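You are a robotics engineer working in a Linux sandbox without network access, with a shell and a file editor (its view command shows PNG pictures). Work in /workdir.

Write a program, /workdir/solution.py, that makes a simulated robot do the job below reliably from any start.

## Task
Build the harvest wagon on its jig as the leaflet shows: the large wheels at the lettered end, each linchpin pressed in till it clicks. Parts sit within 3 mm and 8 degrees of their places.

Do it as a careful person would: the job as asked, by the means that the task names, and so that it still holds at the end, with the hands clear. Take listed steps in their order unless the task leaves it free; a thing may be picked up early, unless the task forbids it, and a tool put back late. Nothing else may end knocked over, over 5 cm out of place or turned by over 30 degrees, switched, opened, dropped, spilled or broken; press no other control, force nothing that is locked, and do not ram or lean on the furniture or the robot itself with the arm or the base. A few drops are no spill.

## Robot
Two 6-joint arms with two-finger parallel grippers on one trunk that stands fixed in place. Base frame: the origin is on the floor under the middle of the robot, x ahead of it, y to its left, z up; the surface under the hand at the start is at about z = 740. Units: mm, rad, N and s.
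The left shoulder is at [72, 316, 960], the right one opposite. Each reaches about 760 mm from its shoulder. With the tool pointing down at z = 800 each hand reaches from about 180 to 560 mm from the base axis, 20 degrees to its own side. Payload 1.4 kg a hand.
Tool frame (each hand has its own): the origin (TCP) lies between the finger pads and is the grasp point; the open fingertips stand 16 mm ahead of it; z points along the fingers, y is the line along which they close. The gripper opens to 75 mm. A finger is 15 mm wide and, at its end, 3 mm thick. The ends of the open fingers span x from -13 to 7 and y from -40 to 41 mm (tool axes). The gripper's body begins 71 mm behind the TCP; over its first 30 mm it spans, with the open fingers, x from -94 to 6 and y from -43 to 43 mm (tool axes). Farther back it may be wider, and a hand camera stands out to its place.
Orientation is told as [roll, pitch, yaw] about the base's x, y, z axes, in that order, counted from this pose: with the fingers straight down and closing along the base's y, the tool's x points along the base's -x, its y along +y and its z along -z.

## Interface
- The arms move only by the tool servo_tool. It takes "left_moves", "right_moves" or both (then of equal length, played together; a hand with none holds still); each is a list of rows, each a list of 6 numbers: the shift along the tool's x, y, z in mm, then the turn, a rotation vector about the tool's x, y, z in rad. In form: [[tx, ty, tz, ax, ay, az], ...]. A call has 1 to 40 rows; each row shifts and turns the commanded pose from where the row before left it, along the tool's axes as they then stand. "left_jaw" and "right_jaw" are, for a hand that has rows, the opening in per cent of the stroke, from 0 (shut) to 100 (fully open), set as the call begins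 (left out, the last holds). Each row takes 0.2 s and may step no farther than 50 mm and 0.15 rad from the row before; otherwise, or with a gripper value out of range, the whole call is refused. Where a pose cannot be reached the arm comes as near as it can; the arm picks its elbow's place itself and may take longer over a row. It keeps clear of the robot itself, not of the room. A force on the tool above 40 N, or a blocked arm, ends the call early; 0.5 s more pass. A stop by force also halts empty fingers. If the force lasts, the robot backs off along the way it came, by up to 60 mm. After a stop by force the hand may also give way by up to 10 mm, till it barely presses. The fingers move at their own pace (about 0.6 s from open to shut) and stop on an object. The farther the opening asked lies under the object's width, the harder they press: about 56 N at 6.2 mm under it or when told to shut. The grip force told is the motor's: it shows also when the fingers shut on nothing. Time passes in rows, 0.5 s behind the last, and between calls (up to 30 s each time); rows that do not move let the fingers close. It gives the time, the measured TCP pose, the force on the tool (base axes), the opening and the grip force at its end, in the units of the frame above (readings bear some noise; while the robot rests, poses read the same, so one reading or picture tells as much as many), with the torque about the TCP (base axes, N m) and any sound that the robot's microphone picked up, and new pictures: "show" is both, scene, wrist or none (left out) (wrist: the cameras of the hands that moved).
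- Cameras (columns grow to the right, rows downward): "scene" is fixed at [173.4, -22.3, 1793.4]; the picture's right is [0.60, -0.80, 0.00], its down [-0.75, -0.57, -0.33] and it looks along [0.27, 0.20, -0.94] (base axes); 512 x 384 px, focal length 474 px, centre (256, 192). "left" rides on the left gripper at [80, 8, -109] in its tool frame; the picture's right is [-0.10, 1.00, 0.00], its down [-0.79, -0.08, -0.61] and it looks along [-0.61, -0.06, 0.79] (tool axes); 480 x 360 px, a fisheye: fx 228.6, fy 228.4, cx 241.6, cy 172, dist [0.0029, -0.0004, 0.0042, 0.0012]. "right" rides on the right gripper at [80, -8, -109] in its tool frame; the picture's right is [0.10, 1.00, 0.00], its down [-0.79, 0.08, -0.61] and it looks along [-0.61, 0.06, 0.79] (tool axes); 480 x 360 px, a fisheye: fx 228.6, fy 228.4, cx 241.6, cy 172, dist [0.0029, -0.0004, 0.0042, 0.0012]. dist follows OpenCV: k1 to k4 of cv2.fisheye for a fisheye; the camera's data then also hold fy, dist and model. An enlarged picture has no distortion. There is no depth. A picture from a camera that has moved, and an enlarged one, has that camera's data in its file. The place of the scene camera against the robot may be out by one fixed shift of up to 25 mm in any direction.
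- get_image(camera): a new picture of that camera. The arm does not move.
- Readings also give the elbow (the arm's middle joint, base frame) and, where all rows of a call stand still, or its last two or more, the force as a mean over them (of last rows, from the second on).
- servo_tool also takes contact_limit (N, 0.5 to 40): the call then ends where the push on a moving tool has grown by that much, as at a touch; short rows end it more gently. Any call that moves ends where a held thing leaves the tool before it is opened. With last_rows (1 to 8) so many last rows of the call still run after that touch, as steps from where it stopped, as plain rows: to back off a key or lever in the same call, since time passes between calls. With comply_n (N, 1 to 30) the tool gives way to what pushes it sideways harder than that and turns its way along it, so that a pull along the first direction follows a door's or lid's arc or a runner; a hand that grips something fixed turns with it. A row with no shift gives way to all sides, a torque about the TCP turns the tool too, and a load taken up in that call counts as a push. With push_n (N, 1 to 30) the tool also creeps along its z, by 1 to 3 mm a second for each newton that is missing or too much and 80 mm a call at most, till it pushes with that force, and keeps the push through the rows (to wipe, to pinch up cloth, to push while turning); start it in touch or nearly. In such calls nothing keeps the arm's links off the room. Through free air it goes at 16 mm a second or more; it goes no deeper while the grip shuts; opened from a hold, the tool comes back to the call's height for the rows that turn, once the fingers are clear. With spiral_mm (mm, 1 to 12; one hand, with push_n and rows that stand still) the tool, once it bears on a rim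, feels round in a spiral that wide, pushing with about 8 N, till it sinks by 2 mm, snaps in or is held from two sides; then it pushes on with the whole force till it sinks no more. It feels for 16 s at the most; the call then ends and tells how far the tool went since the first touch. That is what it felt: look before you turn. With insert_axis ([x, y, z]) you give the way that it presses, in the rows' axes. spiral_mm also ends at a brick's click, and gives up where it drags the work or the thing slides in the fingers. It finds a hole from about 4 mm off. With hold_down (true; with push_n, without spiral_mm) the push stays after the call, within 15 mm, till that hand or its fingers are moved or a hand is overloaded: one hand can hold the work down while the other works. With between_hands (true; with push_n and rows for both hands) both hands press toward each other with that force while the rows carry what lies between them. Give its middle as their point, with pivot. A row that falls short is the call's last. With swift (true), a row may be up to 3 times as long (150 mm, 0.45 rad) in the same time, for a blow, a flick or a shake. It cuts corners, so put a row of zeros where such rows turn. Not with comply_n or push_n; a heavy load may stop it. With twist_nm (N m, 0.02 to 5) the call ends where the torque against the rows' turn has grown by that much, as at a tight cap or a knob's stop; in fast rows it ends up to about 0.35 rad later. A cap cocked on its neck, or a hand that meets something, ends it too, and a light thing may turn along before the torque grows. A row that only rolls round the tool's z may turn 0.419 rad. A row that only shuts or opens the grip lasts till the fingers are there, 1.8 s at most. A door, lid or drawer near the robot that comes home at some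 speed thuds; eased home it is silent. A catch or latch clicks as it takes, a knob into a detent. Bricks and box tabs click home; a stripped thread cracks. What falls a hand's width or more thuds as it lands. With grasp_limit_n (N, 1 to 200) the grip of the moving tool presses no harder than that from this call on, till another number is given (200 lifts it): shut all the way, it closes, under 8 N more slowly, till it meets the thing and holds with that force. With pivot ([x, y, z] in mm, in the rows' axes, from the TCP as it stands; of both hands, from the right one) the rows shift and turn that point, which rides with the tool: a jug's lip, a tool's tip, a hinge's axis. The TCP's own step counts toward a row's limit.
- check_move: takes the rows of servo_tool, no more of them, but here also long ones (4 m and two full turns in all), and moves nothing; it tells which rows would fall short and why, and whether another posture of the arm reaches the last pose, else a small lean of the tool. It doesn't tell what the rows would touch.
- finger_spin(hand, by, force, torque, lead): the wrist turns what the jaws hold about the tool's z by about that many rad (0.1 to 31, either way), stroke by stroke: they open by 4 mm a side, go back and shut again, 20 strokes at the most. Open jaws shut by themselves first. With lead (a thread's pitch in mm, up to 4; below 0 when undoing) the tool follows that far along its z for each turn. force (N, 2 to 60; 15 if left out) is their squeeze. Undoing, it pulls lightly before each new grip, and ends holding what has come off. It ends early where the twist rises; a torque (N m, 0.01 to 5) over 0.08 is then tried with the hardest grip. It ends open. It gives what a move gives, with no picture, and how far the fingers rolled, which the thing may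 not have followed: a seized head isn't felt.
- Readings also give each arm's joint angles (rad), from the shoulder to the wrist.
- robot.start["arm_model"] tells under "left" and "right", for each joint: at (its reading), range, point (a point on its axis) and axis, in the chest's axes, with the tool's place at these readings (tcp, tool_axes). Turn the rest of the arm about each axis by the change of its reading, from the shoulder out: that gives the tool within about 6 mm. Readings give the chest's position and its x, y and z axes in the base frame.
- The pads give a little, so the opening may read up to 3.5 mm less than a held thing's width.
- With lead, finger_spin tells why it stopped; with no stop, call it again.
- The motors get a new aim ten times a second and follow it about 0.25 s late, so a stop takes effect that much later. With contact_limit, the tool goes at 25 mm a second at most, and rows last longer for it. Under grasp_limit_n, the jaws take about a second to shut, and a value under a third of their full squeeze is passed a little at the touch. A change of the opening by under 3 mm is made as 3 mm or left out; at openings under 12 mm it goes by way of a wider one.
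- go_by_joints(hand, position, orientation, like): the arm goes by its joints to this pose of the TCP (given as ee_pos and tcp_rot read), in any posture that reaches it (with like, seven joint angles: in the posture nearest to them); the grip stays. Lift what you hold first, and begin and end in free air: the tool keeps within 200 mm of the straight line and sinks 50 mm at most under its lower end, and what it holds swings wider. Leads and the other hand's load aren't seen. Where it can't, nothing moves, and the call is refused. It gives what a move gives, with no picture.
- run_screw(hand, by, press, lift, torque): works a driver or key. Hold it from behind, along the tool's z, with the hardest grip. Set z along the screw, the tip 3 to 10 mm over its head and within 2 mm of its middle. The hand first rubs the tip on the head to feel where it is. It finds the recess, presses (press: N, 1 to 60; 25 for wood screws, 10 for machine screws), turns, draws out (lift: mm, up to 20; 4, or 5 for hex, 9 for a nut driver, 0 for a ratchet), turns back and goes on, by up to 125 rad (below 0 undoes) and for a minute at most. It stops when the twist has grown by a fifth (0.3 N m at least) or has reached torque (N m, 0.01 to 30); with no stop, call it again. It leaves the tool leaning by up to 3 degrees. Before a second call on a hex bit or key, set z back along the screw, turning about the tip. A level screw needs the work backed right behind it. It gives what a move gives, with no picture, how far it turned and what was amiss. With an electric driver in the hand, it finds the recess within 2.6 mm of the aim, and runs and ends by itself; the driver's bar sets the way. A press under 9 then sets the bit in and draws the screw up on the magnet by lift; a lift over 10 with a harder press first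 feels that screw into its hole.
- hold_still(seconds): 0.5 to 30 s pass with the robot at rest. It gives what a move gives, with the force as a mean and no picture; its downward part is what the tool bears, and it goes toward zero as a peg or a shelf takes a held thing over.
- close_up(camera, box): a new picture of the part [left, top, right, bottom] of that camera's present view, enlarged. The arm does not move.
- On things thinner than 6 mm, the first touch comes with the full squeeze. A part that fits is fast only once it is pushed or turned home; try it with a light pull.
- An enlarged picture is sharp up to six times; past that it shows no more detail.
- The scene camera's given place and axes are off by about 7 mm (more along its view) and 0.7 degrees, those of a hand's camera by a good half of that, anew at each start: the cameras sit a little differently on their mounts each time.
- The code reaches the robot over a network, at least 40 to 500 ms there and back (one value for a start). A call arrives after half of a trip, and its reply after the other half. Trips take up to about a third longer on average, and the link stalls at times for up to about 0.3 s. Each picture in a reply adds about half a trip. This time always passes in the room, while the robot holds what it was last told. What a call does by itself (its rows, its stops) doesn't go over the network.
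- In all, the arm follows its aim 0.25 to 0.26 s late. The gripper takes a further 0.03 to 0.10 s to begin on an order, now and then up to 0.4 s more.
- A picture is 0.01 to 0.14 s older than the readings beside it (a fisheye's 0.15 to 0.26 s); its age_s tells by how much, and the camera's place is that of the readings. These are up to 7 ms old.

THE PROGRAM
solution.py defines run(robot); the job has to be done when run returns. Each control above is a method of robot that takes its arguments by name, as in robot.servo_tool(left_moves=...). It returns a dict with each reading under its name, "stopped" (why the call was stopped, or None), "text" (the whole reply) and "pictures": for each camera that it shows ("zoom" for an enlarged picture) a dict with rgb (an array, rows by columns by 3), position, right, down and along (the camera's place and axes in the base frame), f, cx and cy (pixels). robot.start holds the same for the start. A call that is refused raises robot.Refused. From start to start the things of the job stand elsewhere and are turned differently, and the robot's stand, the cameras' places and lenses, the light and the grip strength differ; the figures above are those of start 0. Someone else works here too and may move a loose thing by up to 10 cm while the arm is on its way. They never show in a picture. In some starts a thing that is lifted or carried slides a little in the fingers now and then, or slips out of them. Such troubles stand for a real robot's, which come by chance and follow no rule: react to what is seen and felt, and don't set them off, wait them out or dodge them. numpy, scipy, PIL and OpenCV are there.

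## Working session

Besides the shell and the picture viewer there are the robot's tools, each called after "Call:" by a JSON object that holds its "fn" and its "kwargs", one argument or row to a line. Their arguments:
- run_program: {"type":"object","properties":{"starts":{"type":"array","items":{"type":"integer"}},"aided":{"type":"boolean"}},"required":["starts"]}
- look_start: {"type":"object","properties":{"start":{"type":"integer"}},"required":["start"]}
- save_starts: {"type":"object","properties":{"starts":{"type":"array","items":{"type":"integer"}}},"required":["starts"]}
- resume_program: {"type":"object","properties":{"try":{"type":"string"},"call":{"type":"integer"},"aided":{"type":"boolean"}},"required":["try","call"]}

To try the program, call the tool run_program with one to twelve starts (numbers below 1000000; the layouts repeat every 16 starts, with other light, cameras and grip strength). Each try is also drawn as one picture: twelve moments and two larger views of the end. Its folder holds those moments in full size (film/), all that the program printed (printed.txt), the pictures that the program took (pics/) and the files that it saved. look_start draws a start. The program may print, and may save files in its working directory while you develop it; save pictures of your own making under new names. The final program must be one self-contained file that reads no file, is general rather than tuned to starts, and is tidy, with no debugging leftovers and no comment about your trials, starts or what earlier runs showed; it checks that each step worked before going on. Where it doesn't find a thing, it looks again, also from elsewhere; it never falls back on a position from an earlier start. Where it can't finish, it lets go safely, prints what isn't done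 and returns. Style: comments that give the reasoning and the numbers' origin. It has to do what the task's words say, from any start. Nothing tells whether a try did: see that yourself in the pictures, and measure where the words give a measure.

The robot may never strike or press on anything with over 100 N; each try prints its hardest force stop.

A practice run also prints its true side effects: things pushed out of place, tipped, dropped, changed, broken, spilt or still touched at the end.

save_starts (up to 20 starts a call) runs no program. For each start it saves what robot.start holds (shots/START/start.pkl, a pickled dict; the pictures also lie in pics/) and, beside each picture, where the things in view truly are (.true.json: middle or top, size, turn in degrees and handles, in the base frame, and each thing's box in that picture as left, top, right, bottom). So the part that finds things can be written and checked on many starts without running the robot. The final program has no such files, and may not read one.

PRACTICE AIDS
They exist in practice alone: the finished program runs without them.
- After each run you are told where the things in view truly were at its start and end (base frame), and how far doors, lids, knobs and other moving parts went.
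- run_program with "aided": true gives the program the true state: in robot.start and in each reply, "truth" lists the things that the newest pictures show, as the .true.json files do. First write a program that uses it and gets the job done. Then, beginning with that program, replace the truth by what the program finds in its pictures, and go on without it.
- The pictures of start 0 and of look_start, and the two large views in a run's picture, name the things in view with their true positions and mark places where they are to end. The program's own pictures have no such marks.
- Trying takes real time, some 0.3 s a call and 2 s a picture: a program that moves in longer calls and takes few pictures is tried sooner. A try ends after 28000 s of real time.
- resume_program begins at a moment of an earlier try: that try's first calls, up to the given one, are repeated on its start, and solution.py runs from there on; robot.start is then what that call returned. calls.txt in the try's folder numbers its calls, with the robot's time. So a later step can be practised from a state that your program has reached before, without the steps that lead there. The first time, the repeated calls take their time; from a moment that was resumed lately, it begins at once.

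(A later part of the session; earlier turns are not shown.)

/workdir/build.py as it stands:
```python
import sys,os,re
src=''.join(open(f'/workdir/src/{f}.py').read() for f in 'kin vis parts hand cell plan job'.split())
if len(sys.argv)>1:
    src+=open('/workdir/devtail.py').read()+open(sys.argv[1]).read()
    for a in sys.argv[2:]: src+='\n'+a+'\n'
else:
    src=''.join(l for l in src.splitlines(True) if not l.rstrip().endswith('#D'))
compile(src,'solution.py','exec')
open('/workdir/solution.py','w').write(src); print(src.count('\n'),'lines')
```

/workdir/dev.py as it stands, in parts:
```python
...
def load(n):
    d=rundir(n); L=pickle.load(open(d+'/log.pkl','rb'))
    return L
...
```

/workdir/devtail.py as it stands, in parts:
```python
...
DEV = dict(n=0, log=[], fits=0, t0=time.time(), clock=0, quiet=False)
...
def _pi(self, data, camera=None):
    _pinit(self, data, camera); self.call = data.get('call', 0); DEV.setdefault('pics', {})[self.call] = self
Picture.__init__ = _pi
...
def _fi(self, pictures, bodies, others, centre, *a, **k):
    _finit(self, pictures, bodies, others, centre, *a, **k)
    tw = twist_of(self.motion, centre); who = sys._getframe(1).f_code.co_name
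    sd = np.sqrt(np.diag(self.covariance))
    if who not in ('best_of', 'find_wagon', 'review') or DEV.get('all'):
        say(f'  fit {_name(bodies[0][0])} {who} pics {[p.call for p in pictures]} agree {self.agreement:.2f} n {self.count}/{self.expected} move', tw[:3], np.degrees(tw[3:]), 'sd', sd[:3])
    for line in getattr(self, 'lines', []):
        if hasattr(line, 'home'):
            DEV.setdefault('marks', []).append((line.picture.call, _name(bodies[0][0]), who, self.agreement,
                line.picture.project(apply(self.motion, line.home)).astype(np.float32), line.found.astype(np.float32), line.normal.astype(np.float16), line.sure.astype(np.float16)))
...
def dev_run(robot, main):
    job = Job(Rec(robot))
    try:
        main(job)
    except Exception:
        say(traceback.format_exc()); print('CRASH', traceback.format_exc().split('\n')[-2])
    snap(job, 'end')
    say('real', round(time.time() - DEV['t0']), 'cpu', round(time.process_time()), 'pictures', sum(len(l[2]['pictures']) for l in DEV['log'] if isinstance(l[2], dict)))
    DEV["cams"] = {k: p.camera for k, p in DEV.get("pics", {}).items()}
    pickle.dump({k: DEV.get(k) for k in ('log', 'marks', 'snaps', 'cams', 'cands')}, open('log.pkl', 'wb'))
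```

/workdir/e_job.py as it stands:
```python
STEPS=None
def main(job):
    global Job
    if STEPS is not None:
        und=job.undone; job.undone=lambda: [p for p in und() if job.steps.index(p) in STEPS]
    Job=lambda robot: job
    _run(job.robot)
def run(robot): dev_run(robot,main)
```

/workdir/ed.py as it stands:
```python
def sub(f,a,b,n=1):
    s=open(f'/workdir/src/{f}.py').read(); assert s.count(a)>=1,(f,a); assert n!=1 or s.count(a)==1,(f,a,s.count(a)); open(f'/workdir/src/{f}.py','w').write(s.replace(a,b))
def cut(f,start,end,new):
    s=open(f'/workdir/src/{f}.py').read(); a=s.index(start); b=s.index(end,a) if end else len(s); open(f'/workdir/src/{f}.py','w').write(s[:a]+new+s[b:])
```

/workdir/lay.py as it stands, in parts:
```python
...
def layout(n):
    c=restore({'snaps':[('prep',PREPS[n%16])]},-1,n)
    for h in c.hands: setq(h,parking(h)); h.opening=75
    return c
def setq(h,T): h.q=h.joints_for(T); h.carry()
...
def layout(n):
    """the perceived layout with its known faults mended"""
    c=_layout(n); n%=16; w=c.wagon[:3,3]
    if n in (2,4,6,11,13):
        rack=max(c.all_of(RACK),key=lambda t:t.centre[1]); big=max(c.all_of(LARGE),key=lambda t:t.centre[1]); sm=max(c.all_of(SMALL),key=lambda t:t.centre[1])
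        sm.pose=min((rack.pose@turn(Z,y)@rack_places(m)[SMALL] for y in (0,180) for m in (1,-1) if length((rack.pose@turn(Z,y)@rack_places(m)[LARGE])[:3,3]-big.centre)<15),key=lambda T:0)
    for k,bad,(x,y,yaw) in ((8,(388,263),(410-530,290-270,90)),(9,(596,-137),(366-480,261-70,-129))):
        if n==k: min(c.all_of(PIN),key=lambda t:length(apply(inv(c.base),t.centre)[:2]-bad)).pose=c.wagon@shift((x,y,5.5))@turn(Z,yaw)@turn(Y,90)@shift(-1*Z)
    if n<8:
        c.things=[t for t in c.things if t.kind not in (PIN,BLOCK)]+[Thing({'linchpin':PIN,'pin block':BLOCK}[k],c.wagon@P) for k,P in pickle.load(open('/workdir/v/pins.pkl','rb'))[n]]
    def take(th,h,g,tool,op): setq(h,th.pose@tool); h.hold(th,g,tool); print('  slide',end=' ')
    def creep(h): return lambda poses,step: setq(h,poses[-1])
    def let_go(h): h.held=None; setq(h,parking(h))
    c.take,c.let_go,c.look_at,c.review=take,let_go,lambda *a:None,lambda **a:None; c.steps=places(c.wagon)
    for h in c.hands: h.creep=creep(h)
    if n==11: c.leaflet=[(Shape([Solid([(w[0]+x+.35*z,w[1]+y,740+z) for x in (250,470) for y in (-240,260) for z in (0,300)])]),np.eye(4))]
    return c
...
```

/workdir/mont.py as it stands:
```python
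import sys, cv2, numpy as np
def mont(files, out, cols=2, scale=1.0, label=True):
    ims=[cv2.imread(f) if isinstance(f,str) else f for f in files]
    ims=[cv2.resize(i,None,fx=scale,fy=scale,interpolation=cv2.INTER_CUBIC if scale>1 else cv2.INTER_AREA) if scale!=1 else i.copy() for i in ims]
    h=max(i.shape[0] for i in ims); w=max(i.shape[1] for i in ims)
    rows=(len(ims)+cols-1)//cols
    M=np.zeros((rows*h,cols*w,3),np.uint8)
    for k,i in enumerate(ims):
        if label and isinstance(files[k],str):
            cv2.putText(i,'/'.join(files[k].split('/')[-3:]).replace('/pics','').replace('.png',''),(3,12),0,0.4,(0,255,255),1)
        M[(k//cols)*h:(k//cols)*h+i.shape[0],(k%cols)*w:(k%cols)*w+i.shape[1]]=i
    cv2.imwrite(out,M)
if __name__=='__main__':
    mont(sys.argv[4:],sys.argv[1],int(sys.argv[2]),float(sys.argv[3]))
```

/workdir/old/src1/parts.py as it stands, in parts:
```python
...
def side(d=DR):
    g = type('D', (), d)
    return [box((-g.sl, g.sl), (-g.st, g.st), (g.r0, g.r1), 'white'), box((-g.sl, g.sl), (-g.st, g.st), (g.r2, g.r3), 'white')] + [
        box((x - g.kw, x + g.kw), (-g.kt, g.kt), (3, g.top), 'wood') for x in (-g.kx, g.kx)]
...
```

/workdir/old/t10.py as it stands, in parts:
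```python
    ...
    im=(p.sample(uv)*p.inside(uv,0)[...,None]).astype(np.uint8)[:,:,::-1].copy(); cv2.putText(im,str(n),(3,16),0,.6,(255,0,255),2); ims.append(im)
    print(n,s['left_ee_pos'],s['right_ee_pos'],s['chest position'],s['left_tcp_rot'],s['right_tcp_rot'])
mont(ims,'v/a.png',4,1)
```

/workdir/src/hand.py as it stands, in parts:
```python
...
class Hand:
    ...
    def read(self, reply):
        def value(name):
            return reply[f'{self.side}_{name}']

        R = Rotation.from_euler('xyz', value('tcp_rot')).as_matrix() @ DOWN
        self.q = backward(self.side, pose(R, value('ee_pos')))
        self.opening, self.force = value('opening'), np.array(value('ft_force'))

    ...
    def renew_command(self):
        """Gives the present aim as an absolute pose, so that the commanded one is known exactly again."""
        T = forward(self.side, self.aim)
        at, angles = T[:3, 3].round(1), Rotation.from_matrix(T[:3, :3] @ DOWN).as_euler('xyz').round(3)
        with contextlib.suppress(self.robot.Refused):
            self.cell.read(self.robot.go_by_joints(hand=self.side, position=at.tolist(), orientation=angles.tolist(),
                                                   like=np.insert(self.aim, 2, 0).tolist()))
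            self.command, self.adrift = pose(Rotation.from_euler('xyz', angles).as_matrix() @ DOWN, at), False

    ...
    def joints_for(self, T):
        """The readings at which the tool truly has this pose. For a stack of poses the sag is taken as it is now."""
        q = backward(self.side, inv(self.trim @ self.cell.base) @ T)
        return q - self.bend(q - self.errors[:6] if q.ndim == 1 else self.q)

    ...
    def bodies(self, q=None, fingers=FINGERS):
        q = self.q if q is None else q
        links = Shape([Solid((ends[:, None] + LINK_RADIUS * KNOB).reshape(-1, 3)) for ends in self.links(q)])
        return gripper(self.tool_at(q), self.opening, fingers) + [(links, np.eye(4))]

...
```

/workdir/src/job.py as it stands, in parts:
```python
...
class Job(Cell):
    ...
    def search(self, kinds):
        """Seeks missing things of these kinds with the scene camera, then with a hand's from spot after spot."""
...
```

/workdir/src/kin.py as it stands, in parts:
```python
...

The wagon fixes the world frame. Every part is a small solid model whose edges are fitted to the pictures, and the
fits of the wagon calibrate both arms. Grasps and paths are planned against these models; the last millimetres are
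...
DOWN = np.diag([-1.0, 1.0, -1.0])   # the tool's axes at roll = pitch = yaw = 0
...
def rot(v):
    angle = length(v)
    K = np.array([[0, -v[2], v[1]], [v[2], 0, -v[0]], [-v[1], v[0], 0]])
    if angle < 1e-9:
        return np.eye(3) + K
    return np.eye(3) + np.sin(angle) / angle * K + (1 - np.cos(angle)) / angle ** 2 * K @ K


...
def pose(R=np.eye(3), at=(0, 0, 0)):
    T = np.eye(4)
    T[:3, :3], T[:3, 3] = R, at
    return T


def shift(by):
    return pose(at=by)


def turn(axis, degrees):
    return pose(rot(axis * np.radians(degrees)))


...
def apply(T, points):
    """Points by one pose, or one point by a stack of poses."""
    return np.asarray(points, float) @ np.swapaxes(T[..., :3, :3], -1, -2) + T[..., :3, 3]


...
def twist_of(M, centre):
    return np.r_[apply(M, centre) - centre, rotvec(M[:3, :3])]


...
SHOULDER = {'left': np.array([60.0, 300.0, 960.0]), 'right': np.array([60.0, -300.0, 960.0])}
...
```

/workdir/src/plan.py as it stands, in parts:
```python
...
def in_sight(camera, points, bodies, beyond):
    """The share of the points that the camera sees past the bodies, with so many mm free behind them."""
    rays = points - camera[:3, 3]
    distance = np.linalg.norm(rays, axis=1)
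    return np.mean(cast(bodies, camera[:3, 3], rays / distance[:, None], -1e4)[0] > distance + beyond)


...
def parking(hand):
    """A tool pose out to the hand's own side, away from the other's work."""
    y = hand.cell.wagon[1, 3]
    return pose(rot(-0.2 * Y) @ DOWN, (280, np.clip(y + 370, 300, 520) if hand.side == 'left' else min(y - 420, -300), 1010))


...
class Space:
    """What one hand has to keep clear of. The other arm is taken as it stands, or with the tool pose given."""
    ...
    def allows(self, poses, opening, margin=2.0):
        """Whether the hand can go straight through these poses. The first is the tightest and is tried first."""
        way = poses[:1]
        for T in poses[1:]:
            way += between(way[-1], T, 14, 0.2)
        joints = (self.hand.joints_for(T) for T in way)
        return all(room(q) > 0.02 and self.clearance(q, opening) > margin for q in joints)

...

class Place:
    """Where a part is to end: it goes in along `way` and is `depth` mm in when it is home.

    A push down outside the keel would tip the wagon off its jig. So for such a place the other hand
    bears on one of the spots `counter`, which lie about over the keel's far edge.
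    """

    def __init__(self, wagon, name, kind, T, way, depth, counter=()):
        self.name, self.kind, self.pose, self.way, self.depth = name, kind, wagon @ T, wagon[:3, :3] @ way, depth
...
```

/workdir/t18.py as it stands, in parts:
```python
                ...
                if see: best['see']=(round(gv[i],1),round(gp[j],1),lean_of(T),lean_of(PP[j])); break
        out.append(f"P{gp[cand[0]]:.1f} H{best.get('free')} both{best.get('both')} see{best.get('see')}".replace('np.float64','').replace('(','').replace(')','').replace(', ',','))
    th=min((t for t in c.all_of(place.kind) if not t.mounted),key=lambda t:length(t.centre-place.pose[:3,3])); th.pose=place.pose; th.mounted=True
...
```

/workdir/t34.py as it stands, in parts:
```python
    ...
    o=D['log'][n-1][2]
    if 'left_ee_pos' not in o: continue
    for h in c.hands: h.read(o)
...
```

View /workdir/v/c.png

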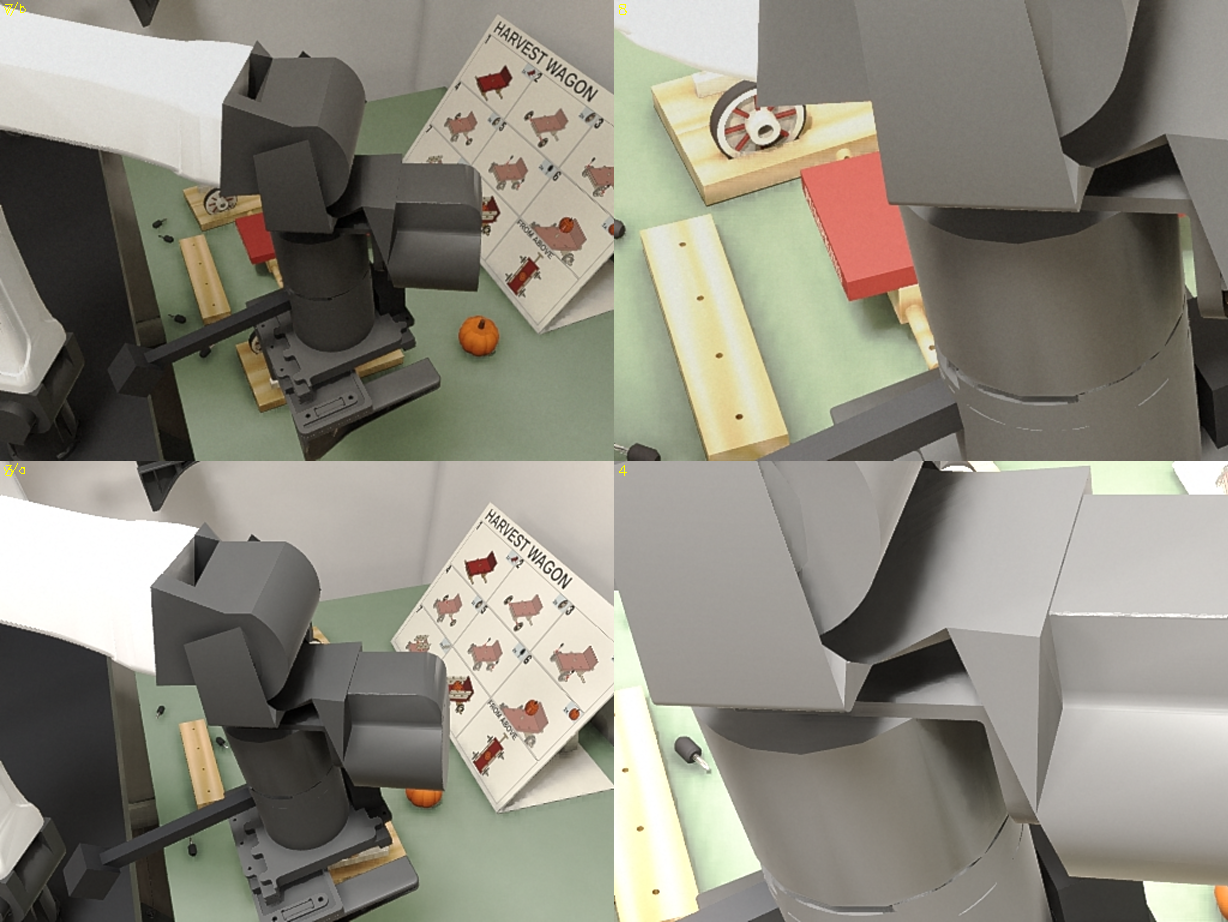

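```bash
cd /workdir; export OMP_NUM_THREADS=1; python3 - <<'E'
s=open('devtail.py').read()
s=s.replace("; DEV.setdefault('pics', {})[self.call] = self","")
s=s.replace("    tw = twist_of(self.motion, centre); who","    for p in pictures: DEV.setdefault('cams', {})[p.call] = p.camera\n    tw = twist_of(self.motion, centre); who")
s=s.replace("""    DEV["cams"] = {k: p.camera for k, p in DEV.get("pics", {}).items()}\n""","")
open('devtail.py','w').write(s)
import json,glob,numpy as np,re,pickle
R={}
for f in glob.glob('runs/*/pics/000_scene.json'):
    R[int(re.search(r'start(\d+)',f)[1])]=json.load(open(f))
for f in glob.glob('shots/*/start.pkl'):
    R[int(f.split('/')[1])]=pickle.load(open(f,'rb'))['pictures']['scene']
for l in range(16):
    print(l,[(s,np.round(R[s]['position']).astype(int).tolist()) for s in sorted(R) if s%16==l])
for l in range(16):
    S=pickle.load(open(f'shots/{l}/start.pkl','rb')); print(l,S['left_ee_pos'],S['right_ee_pos'],end=' | ')
E
sed -n 1,152p src/kin.py | grep -n "LOWEST\|HIGHEST\|SHOULDER =" | head; grep -n "pics" dev.py ov.py scn.py | head
```

```text
0 [(0, [173, -22, 1793]), (16, [282, 361, 1797]), (32, [184, 142, 1844]), (48, [217, 83, 1817]), (64, [252, 28, 1767]), (80, [152, -62, 1783])]
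1 [(1, [275, 58, 1814]), (17, [112, -15, 1731]), (33, [122, -269, 2052]), (49, [159, -55, 1834]), (65, [173, 8, 1755]), (81, [255, -143, 1748])]
2 [(2, [195, -144, 1767]), (18, [174, -191, 1750]), (34, [68, 229, 2098]), (98, [200, 38, 1796])]
3 [(3, [258, -198, 1769]), (19, [257, 93, 1827]), (35, [209, -47, 1755]), (51, [271, -27, 1771]), (67, [-92, -491, 1920]), (83, [242, -6, 1769])]
4 [(4, [176, -58, 1783]), (20, [37, 222, 2124]), (36, [177, -16, 1792]), (100, [25, -157, 2125])]
5 [(5, [305, -36, 1840]), (21, [334, -112, 1805]), (37, [309, -41, 1812]), (69, [325, -113, 1835]), (85, [306, -147, 1793])]
6 [(6, [128, -976, 1671]), (22, [210, -759, 1388]), (38, [238, 82, 1763]), (102, [211, -713, 1454])]
7 [(7, [180, -222, 1824]), (23, [228, 75, 1891]), (39, [237, 312, 1869]), (103, [141, -128, 1843])]
8 [(8, [90, 62, 2176]), (24, [169, -88, 1813]), (104, [36, 248, 2157])]
9 [(9, [168, 35, 1825]), (25, [282, -109, 1803]), (105, [195, 104, 1834])]
10 [(10, [276, -559, 1394]), (26, [244, -127, 1695]), (58, [275, -138, 1698]), (106, [234, 440, 1719])]
11 [(11, [248, -431, 1624]), (27, [304, -298, 1763]), (59, [271, -179, 1754]), (75, [295, -271, 1772]), (91, [310, -177, 1762])]
12 [(12, [218, -624, 1489]), (28, [230, -153, 1750]), (108, [225, -670, 1434])]
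13 [(13, [198, -288, 1809]), (29, [125, -125, 1822]), (61, [109, -276, 2079]), (77, [140, -314, 1790]), (93, [140, -268, 1802])]
14 [(14, [42, -62, 2176]), (30, [159, -318, 2072])]
15 [(15, [192, 76, 1794]), (31, [-284, -457, 1828]), (111, [162, 12, 1787])]
0 [191.8, 525.4, 1006.8] [395.1, -297.9, 884.2] | 1 [272.9, 350.5, 1006.9] [312.8, -367.3, 1003.9] | 2 [273.2, 285.4, 1006.8] [399.3, -302.8, 883.7] | 3 [169.7, 533.3, 1008.4] [398.2, -300.5, 883.4] | 4 [272.0, 347.1, 1006.9] [397.9, -298.0, 883.7] | 5 [256.3, 299.9, 1006.8] [307.6, -380.2, 1004.6] | 6 [268.3, 57.3, 1007.3] [283.4, -176.3, 1027.8] | 7 [225.3, 324.8, 1006.9] [398.9, -301.4, 883.0] | 8 [156.5, 540.2, 1007.1] [398.0, -298.0, 883.9] | 9 [234.8, 493.1, 1006.7] [285.8, -427.2, 1005.2] | 10 [288.9, 270.3, 1007.1] [270.7, -31.7, 1007.1] | 11 [312.7, 241.4, 1007.1] [399.2, -297.9, 883.7] | 12 [306.0, 130.6, 1007.9] [259.5, -87.1, 1007.0] | 13 [325.6, 223.7, 1007.4] [288.1, -419.0, 1003.8] | 14 [196.1, 523.8, 1006.7] [303.0, -387.2, 1004.7] | 15 [316.4, 433.4, 1007.7] [398.8, -297.6, 883.4] | 101:SHOULDER = {'left': np.array([60.0, 300.0, 960.0]), 'right': np.array([60.0, -300.0, 960.0])}
106:LOWEST = np.array([-1.9, -1.45, 0.42, -1.536, 0.25, -2.059])
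107:HIGHEST = np.array([1.9, 2.0, 3.0, 1.536, 2.89, 2.059])
152:    return np.minimum(q - LOWEST, HIGHEST - q).min(-1)
dev.py:20:    files=sorted((f for f in glob.glob(d+'/pics/*.png') if '/000_' not in f),key=lambda f:int(f.split('/')[-1].split('_')[0]))
ov.py:5:files=sorted((f for f in glob.glob(d+'/pics/*.png') if '/000_' not in f),key=lambda f:int(f.split('/')[-1].split('_')[0]))
ov.py:10:FILES[0]=[d+'/pics/000_scene.png']
```

```bash
cd /workdir; export OMP_NUM_THREADS=1; for s in 100 104 111; do echo == $s; grep -B3 "TROUBLE" runs/036_start$s/dev.txt | grep -v settle | sed 's/  */ /g; s/\[ /[/g; s/ \]/]/g; s/np.float64//g' | cut -c1-130 | grep -v "fit \| grip\|^--"; done; for s in 98 103 105 106 111; do echo == $s; grep "TROUBLE\|=====.*pin\|pick linch\|hand over\|lay down\|drag\|insert.*pin" runs/036_start$s/dev.txt | sed 's/  */ /g; s/\[ /[/g; s/ \]/]/g; s/np.float64//g; s/linchpin/pin/g' | cut -c1-100; done
```

```text
== 100
[428 1226s] insert front right linchpin left lean 46.0 q [0.41 0.98 1.22 0.85 2.36 1.39]
[429 1234s] steady right [-62. 30. 68.] lean 62.0
[430 1236s] TROUBLE front right linchpin the right arm finds no free way
[441 1252s] insert front right linchpin left lean 46.0 q [0.4 0.89 1.39 0.64 2.33 1.2]
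[442 1271s] steady right [-62. 30. 68.] lean 62.0
[442 1271s] TROUBLE front right linchpin the right arm finds no free way
[453 1286s] insert front right linchpin left lean 46.0 q [0.4 0.89 1.39 0.63 2.34 1.2]
[454 1369s] steady right [-62. 30. 68.] lean 62.0
[454 1369s] TROUBLE front right linchpin the right arm finds no free way
[463 1384s] review stake side 0.84 0.5 243 403 [-0.1 -0.02 -0.01 0. 0. 0.]
[464 1384s] review pumpkin 0.95 0.73 115 126 [-0.04 -0.04 0.13 -0. 0. -0.]
[464 1384s] lay down [328.85 -1.6 745.51]
[468 1417s] TROUBLE front right linchpin the linchpin has to be taken anew
[517 1541s] insert front right linchpin left lean 16.0 q [0.22 1. 1.06 0.94 1.78 0.84]
[518 1546s] steady right [-62. 30. 68.] lean 62.0
[519 1548s] TROUBLE front right linchpin the right arm finds no free way
[530 1563s] insert front right linchpin left lean 15.0 q [0.21 0.99 1.06 0.93 1.38 -0.83]
[531 1580s] steady right [-62. 30. 68.] lean 62.0
[531 1580s] TROUBLE front right linchpin the right arm finds no free way
[542 1594s] insert front right linchpin left lean 15.0 q [0.21 1.03 0.98 1.06 1.32 -1.23]
[543 1610s] steady right [-62. 30. 68.] lean 62.0
[543 1610s] TROUBLE front right linchpin the right arm finds no free way
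== 104
[437 1048s] insert front right linchpin left lean 30.0 q [0.26 1.07 0.97 0.81 1.98 0.87]
[438 1056s] steady right [-62. 30. 68.] lean 75.0
[439 1058s] TROUBLE front right linchpin the right arm finds no free way
== 111
[323 764s] TROUBLE front left linchpin the right hand does not see the linchpin
[427 1021s] lay down [246.9 11.96 745.85]
[431 1055s] TROUBLE front right linchpin the linchpin has to be taken anew
[482 1178s] insert front right linchpin left lean 1.0 q [0.52 0.96 1.13 1.05 1.52 -1.54]
[483 1185s] steady right [-62. 30. 68.] lean 60.0
[484 1187s] TROUBLE front right linchpin the right arm finds no free way
[494 1210s] insert front right linchpin left lean 1.0 q [0.51 0.89 1.27 1. 1.52 -1.94]
[495 1230s] steady right [-62. 30. 68.] lean 60.0
[495 1230s] TROUBLE front right linchpin the right arm finds no free way
[508 1256s] insert front right linchpin left lean 1.0 q [0.52 0.96 1.14 1.05 1.52 -1.55]
[509 1285s] steady right [-62. 30. 68.] lean 60.0
[509 1285s] TROUBLE front right linchpin the right arm finds no free way
[520 1330s] review stake side 0.73 0.35 251 571 [-0. -0.01 0.03 0. 0. 0.]
[521 1330s] review pumpkin 0.93 0.7 138 152 [-0.07 0. 0.16 0. 0. -0.]
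[521 1330s] lay down [271.76 -13.18 747.91]
[525 1361s] TROUBLE front right linchpin the linchpin has to be taken anew
== 98
[117 221s] ===== rear left pin
[117 221s] pick pin [235.07 247.75 745.54] left lean 30.0 [0. 0. 7.5] 11
[129 260s] insert rear left pin left lean 61.0 q [-0.23 0.35 2.57 -0.19 0.6 -1.05]
[160 330s] ===== rear right pin
[160 330s] pick pin [212.97 167.62 745.47] left lean 15.0 [0. 0. 7.5] 11
[171 379s] lay down [236.61 -6.34 745.94]
[175 399s] TROUBLE rear right pin the pin has to be taken anew
[198 412s] pick pin [233.74 -6.74 746.03] left lean 31.0 [-0. -0. -9.] 3.2
[211 467s] hand over [367.86 8.55 884.72] leans [(62.0), (33.0)] [0. 0. 7.5] 11
[229 508s] insert rear right pin right lean 30.0 q [0.84 0.87 1.3 0.69 1.12 -1.08]
[317 716s] ===== front left pin
[317 716s] pick pin [247.89 112.06 745.49] left lean 0.0 [0. 0. 1.] 28
[328 751s] lay down [237.4 68.65 745.99]
[332 771s] TROUBLE front left pin the pin has to be taken anew
[349 782s] pick pin [234.93 74.94 745.63] left lean 17.0 [0. 0. 7.5] 11
[362 826s] hand over [363.01 2.33 886.76] leans [(47.0), (17.0)] [-0. -0. -9.] 3.2
[368 846s] TROUBLE front left pin the right hand does not see the pin
[384 864s] hand over [363.01 -2.33 886.76] leans [(47.0), (29.0)] [-0. -0. -9.] 3.2
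[404 922s] hand over [372.33 -6.99 886.76] leans [(47.0), (44.0)] [0. 0. 11.] 11
[423 973s] insert front left pin left lean 1.0 q [0.03 0.84 1.37 0.97 1.57 1.44]
[455 1057s] ===== front right pin
[455 1057s] drag pin block [-14.14 14.14 0. 0. 0. 0.]
[476 1115s] pick pin [315.9 241.64 745.55] left lean 7.0 [-0. -0. -9.] 3.2
[487 1156s] hand over [372.33 6.99 886.76] leans [(47.0), (36.0)] [0. 0. 7.5] 11
[506 1210s] insert front right pin right lean 30.0 q [0.71 1.12 0.86 0.66 1.3 -0.54]
== 103
[139 228s] ===== rear left pin
[139 228s] pick pin [337.38 226.64 757.01] left lean 0.0 [0. 0. 11.] 11
[150 267s] insert rear left pin left lean 1.0 q [0.01 0.63 1.71 0.75 1.56 -0.03]
[180 333s] ===== rear right pin
[180 333s] pick pin [307.68 203.36 745.54] left lean 21.0 [-0. -0. -9.] 3.2
[192 378s] hand over [372.47 4.94 888.33] leans [(34.0), (36.0)] [0. 0. 11.] 11
[210 424s] insert rear right pin right lean 29.0 q [0.93 1.05 0.98 0.63 1.74 0.29]
[307 644s] ===== front left pin
[307 644s] pick pin [318.25 382.18 745.58] left lean 17.0 [0. 0. 7.5] 11
[320 691s] lay down [399.57 -28.57 745.42]
[325 719s] TROUBLE front left pin the pin has to be taken anew
[340 731s] pick pin [266.6 389.59 745.41] left lean 15.0 [0. 0. 7.5] 11
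[343 754s] TROUBLE front left pin the pin is not where it was
[364 765s] pick pin [321.32 378.25 745.4] left lean 15.0 [0. 0. 7.5] 11
[376 808s] hand over [363.01 2.33 886.76] leans [(47.0), (8.0)] [-0. -0. -9.] 3.2
[394 858s] hand over [372.33 -6.99 886.76] leans [(47.0), (58.0)] [0. 0. 7.5] 11
[414 909s] insert front left pin left lean 1.0 q [-0.09 0.97 1.13 1.01 1.57 1.44]
== 105
[110 211s] ===== rear left pin
[110 211s] pick pin [363.61 252.98 745.46] left lean 26.0 [0. 0. 11.] 11
[122 256s] insert rear left pin left lean 63.0 q [0.08 0.51 2.3 -0.24 0.61 -0.95]
[156 334s] ===== rear right pin
[156 334s] pick pin [282.95 -80.58 745.5] left lean 15.0 [-0. -0. -9.] 3.2
[167 384s] hand over [372.47 4.94 888.33] leans [(34.0), (42.0)] [0. 0. 11.] 11
[185 427s] insert rear right pin right lean 0.0 q [0.59 0.91 1.21 1.01 1.56 1.39]
[254 591s] hand over [367.86 8.55 884.72] leans [(62.0), (70.0)] [0. 0. 0.] 43.8
[287 672s] ===== front left pin
[287 672s] pick pin [256.4 17.87 745.47] right lean 21.0 [-0. -0. -9.] 3.2
[291 692s] TROUBLE front left pin the pin is not where it was
[321 713s] pick pin [266.67 74.51 746.65] right lean 17.0 [-0. -0. -9.] 3.2
[332 752s] hand over [372.47 -4.94 888.33] leans [(34.0), (46.0)] [0. 0. 11.] 11
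[350 796s] insert front left pin left lean 1.0 q [0.24 1.08 0.9 1.15 1.59 1.64]
[383 869s] ===== front right pin
[383 869s] pick pin [313.43 216.61 745.52] left lean 17.0 [-0. -0. -9.] 3.2
[396 907s] hand over [372.33 6.99 886.76] leans [(47.0), (33.0)] [0. 0. 7.5] 11
[415 957s] insert front right pin right lean 30.0 q [0.48 1.1 0.91 0.75 1.17 -0.74]
== 106
[140 253s] ===== rear left pin
[140 253s] pick pin [285.79 50.02 745.39] left lean 26.0 [0. 0. 11.] 11
[152 295s] insert rear left pin left lean 62.0 q [-0.07 0.48 2.36 -0.21 0.6 -0.9]
[182 368s] ===== rear right pin
[182 368s] pick pin [373.41 168.1 745.43] left lean 21.0 [-0. -0. -9.] 3.2
[196 426s] hand over [372.47 4.94 888.33] leans [(34.0), (39.0)] [0. 0. 7.5] 11
[214 476s] insert rear right pin right lean 29.0 q [0.69 0.87 1.31 0.72 1.13 -1.08]
[303 702s] ===== front left pin
[303 702s] pick pin [398.43 236.75 745.54] left lean 15.0 [0. 0. 7.5] 11
[314 741s] hand over [367.67 6.99 886.76] leans [(47.0), (43.0)] [-0. -0. -9.] 3.2
[333 787s] hand over [365.51 -6.74 885.87] leans [(54.0), (65.0)] [0. 0. 7.5] 11
[351 832s] insert front left pin left lean 46.0 q [0.02 1.04 1.1 1. 0.8 -1.49]
[390 933s] TROUBLE front left pin the front left pin is not home
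[406 959s] pick pin [558.51 200.77 778.75] left lean 0.0 [0. 0. 7.5] 11
[442 1074s] TROUBLE front left pin the front left pin is not home
[458 1099s] pick pin [558.51 200.77 778.66] left lean 30.0 [0. 0. 7.5] 11
[487 1195s] ===== front right pin
[487 1195s] pick pin [278.53 108.99 745.61] left lean 15.0 [-0. -0. -9.] 3.2
[499 1261s] hand over [372.47 4.94 888.33] leans [(34.0), (36.0)] [0. 0. 11.] 11
[518 1317s] insert front right pin right lean 45.0 q [0.49 1.16 0.86 0.66 0.9 -0.92]
== 111
[106 201s] ===== rear left pin
[106 201s] pick pin [298.05 120.61 745.46] right lean 30.0 [-0. -0. -9.] 3.2
[119 250s] hand over [367.67 -6.99 886.76] leans [(47.0), (44.0)] [0. 0. 7.5] 11
[138 291s] insert rear left pin left lean 29.0 q [0.01 0.35 2.2 0.53 1.05 -1.38]
[169 362s] ===== rear right pin
[169 362s] pick pin [292.57 301.63 745.53] left lean 0.0 [-0. -0. -9.] 3.2
[181 414s] hand over [372.47 4.94 888.33] leans [(34.0), (55.0)] [0. 0. 7.5] 11
[200 461s] insert rear right pin right lean 29.0 q [0.81 0.87 1.31 0.71 1.05 -1.03]
[287 661s] ===== front left pin
[287 661s] drag pin block [20. 0. 0. 0. 0. 0.]
[306 702s] pick pin [221.08 154.27 745.46] left lean 8.0 [0. 0. 7.5] 11
[317 742s] hand over [370. 2.59 889.66] leans [(15.0), (48.0)] [-0. -0. -9.] 3.2
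[323 764s] TROUBLE front left pin the right hand does not see the pin
[340 786s] hand over [372.47 4.94 888.33] leans [(34.0), (35.0)] [-0. -0. -9.] 3.2
[360 844s] hand over [372.33 -6.99 886.76] leans [(47.0), (44.0)] [0. 0. 7.5] 11
[378 888s] insert front left pin left lean 1.0 q [0.01 0.82 1.41 0.91 1.57 1.35]
[412 970s] ===== front right pin
[417 982s] pick pin [215.1 218.32 745.46] left lean 8.0 [0. 0. 1.] 28
[427 1021s] lay down [246.9 11.96 745.85]
[431 1055s] TROUBLE front right pin the pin has to be taken anew
[450 1069s] pick pin [249.71 12.57 745.76] right lean 27.0 [-0. -0. -9.] 3.2
[463 1127s] hand over [370. -5. 888.66] leans [(30.0), (50.0)] [0. 0. 11.] 11
[482 1178s] insert front right pin left lean 1.0 q [0.52 0.96 1.13 1.05 1.52 -1.54]
[484 1187s] TROUBLE front right pin the right arm finds no free way
[494 1210s] insert front right pin left lean 1.0 q [0.51 0.89 1.27 1. 1.52 -1.94]
[495 1230s] TROUBLE front right pin the right arm finds no free way
[508 1256s] insert front right pin left lean 1.0 q [0.52 0.96 1.14 1.05 1.52 -1.55]
[509 1285s] TROUBLE front right pin the right arm finds no free way
[521 1330s] lay down [271.76 -13.18 747.91]
[525 1361s] TROUBLE front right pin the pin has to be taken anew
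[546 1382s] pick pin [258.72 -16.33 745.97] left lean 15.0 [-0. -0. -9.] 3.2
[558 1430s] hand over [372.33 6.99 886.76] leans [(47.0), (37.0)] [0. 0. 11.] 11
[576 1481s] insert front right pin right lean 43.0 q [0.59 1.13 0.91 0.68 0.86 -0.9]
```

```bash
cd /workdir; export OMP_NUM_THREADS=1; python3 - <<'E'
from ed import *
sub('plan',"""class Place:""",'''def lookout(hand, camera):
    """Where the hand waits while the scene camera looks: it parks, unless it would hide less somewhere else."""
    grid = [*itertools.product((-200, -100, 0, 100), (-260, -130, 130, 260), (10,))]
    points = apply(hand.cell.wagon, grid + [*itertools.product((-90, -30, 30, 90), (-70, -25, 25, 70), (50,))])

    def seen(T):
        return in_sight(camera, points, hand.bodies(hand.joints_for(T)), 0)

    if seen(parking(hand)) > 0.85:
        return parking(hand)
    space = Space(hand)
    poses = [shift(SHOULDER[hand.side] * (1, 1, 0)) @ turn(Z, bearing) @ pose(rot(-0.2 * Y) @ DOWN, (reach, 0, z))
             for z in (1010, 900) for reach in (240, 340) for bearing in range(-75, 76, 15)]
    return max([parking(hand)] + [T for T in poses if space.allows([T], 75, 29)], key=seen)


class Place:''')
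E
cat > t42.py <<'E'
from lay import *
for n,cam in ((6,[128,-976,1671]),(6,[210,-759,1388]),(6,[211,-713,1454]),(12,[218,-624,1489]),(12,[225,-670,1434]),(10,[276,-559,1394]),(11,[248,-431,1624]),(10,[234,440,1719]),(3,[-92,-491,1920]),(15,[-284,-457,1828]),(0,[282,361,1797]),(13,[140,-314,1790])):
    c=layout(n); C=shift(cam); out=[]
    for h in c.hands:
        t=time.time(); T=lookout(h,C); dt=time.time()-t
        g=apply(c.wagon,[*itertools.product((-200,-100,0,100),(-260,-130,130,260),(10,))]); w=apply(c.wagon,[*itertools.product((-90,-30,30,90),(-70,-25,25,70),(50,))])
        f=lambda T:[round(in_sight(C,p,h.bodies(h.joints_for(T)),0),2) for p in (w,g)]
        out.append(f'{h.side[0]} park {f(parking(h))} -> {T[:3,3].round()} {f(T)} {dt:.1f}s'); setq(h,T)
    print(n,cam,*out)
E
python3 build.py e_job.py; python3 t42.py | sed 's/np.float64//g'; python3 ov.py 36 98 4 0.7 364 367 368 391; cp v/a.png v/b.png; python3 ov.py 36 111 4 0.7 319 320 323 347;  python3 mont.py v/c.png 1 1 v/b.png v/a.png; grep -A7 "^.362 826" runs/036_start98/dev.txt | cut -c1-170;  grep -A7 "^.317 742s. hand" runs/036_start111/dev.txt | cut -c1-170
```

```text
2180 lines
6 [128, -976, 1671] l park [(1.0), (1.0)] -> [ 280.  346. 1010.] [(1.0), (1.0)] 0.0s r park [(0.19), (0.56)] -> [ 180.  -92. 1010.] [(1.0), (1.0)] 0.2s
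6 [210, -759, 1388] l park [(1.0), (1.0)] -> [ 280.  346. 1010.] [(1.0), (1.0)] 0.0s r park [(0.0), (0.5)] -> [ 122. -532. 1010.] [(1.0), (1.0)] 0.2s
6 [211, -713, 1454] l park [(1.0), (1.0)] -> [ 280.  346. 1010.] [(1.0), (1.0)] 0.0s r park [(0.0), (0.19)] -> [ 122. -532. 1010.] [(1.0), (1.0)] 0.2s
12 [218, -624, 1489] l park [(1.0), (1.0)] -> [ 280.  324. 1010.] [(1.0), (1.0)] 0.0s r park [(0.06), (0.25)] -> [ 122. -532. 1010.] [(1.0), (1.0)] 0.1s
12 [225, -670, 1434] l park [(1.0), (1.0)] -> [ 280.  324. 1010.] [(1.0), (1.0)] 0.0s r park [(0.0), (0.06)] -> [ 122. -532. 1010.] [(1.0), (1.0)] 0.1s
10 [276, -559, 1394] l park [(1.0), (1.0)] -> [ 280.  506. 1010.] [(1.0), (1.0)] 0.0s r park [(0.0), (0.25)] -> [ 122. -532. 1010.] [(1.0), (1.0)] 0.1s
11 [248, -431, 1624] l park [(1.0), (1.0)] -> [ 280.  520. 1010.] [(1.0), (1.0)] 0.0s r park [(1.0), (0.94)] -> [ 280. -300. 1010.] [(1.0), (0.94)] 0.0s
10 [234, 440, 1719] l park [(1.0), (0.94)] -> [ 280.  506. 1010.] [(1.0), (0.94)] 0.0s r park [(1.0), (1.0)] -> [ 280. -300. 1010.] [(1.0), (1.0)] 0.0s
3 [-92, -491, 1920] l park [(1.0), (1.0)] -> [ 280.  520. 1010.] [(1.0), (1.0)] 0.0s r park [(1.0), (0.75)] -> [ 280. -300. 1010.] [(1.0), (0.75)] 0.0s
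15 [-284, -457, 1828] l park [(1.0), (1.0)] -> [ 280.  520. 1010.] [(1.0), (1.0)] 0.0s r park [(1.0), (0.81)] -> [ 280. -300. 1010.] [(1.0), (0.81)] 0.0s
0 [282, 361, 1797] l park [(1.0), (1.0)] -> [ 280.  520. 1010.] [(1.0), (1.0)] 0.0s r park [(1.0), (1.0)] -> [ 280. -300. 1010.] [(1.0), (1.0)] 0.0s
13 [140, -314, 1790] l park [(1.0), (1.0)] -> [ 280.  416. 1010.] [(1.0), (1.0)] 0.0s r park [(1.0), (1.0)] -> [ 280. -374. 1010.] [(1.0), (1.0)] 0.0s
2
3
[362 826s]   fit PIN check_grip pics [362] agree 0.73 n 36/55 move [ 0.1  -0.08 -0.78] [ 0.    0.01 -0.  ] sd [0.36 0.3  1.31]
[362 826s]    grip [ 1.18  0.04 13.72] [-0.    0.01  0.  ]
[362 826s] hand over [363.01   2.33 886.76] leans [np.float64(47.0), np.float64(17.0)] [-0. -0. -9.] 3.2
[365 838s]   fit PIN check_grip pics [365] agree 0.91 n 47/53 move [ 0.16 -0.32 -0.45] [-0.2   0.25  0.02] sd [0.38 0.72 1.04]
[365 838s]    grip [ 0.88  0.04 14.21] [ 0.06 -0.22 -0.21]
[368 846s]   fit PIN line_up pics [368] agree 0.11 n 1/9 move [-3.41  3.75  1.5 ] [ 0.   -0.01  0.02] sd [2.38 2.23 2.89]
[368 846s] TROUBLE front left linchpin the right hand does not see the linchpin
[376 864s]   fit WAGON sight_wagon pics [376] agree 0.93 n 324/385 move [-1.23  0.4   0.21] [ 0.01 -0.01  0.13] sd [0.28 0.15 1.09]
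[377 864s] review rack 0.82 0.4 291 356 [-0.05 -0.01  0.08 -0.   -0.    0.  ]
[378 864s] review rack 0.97 0.72 384 391 [ 0.01  0.02 -0.07  0.   -0.   -0.  ]
[317 742s] hand over [370.     2.59 889.66] leans [np.float64(15.0), np.float64(48.0)] [-0. -0. -9.] 3.2
[320 752s]   fit PIN check_grip pics [320] agree 0.82 n 35/47 move [-0.04  0.03  0.08] [ 0.81  0.96 -0.17] sd [0.64 0.98 1.16]
[320 752s]    grip [ 1.4  -0.09 12.33] [-0.    0.09 -0.08]
[323 764s]   fit PIN line_up pics [323] agree 0.43 n 12/25 move [ 3.99 -1.63  0.58] [ 0.    0.   -0.01] sd [1.24 1.63 2.35]
[323 764s] TROUBLE front left linchpin the right hand does not see the linchpin
[333 786s]   fit WAGON sight_wagon pics [333] agree 0.94 n 396/448 move [-0.95  0.54  0.26] [ 0.01  0.02 -0.  ] sd [0.33 0.19 1.05]
[334 786s] review rack 0.98 0.65 310 315 [-0.02 -0.04  0.07 -0.    0.   -0.  ]
[335 786s] review pin block 0.9 0.58 284 308 [-0.08 -0.1   0.3   0.    0.01  0.  ]
```

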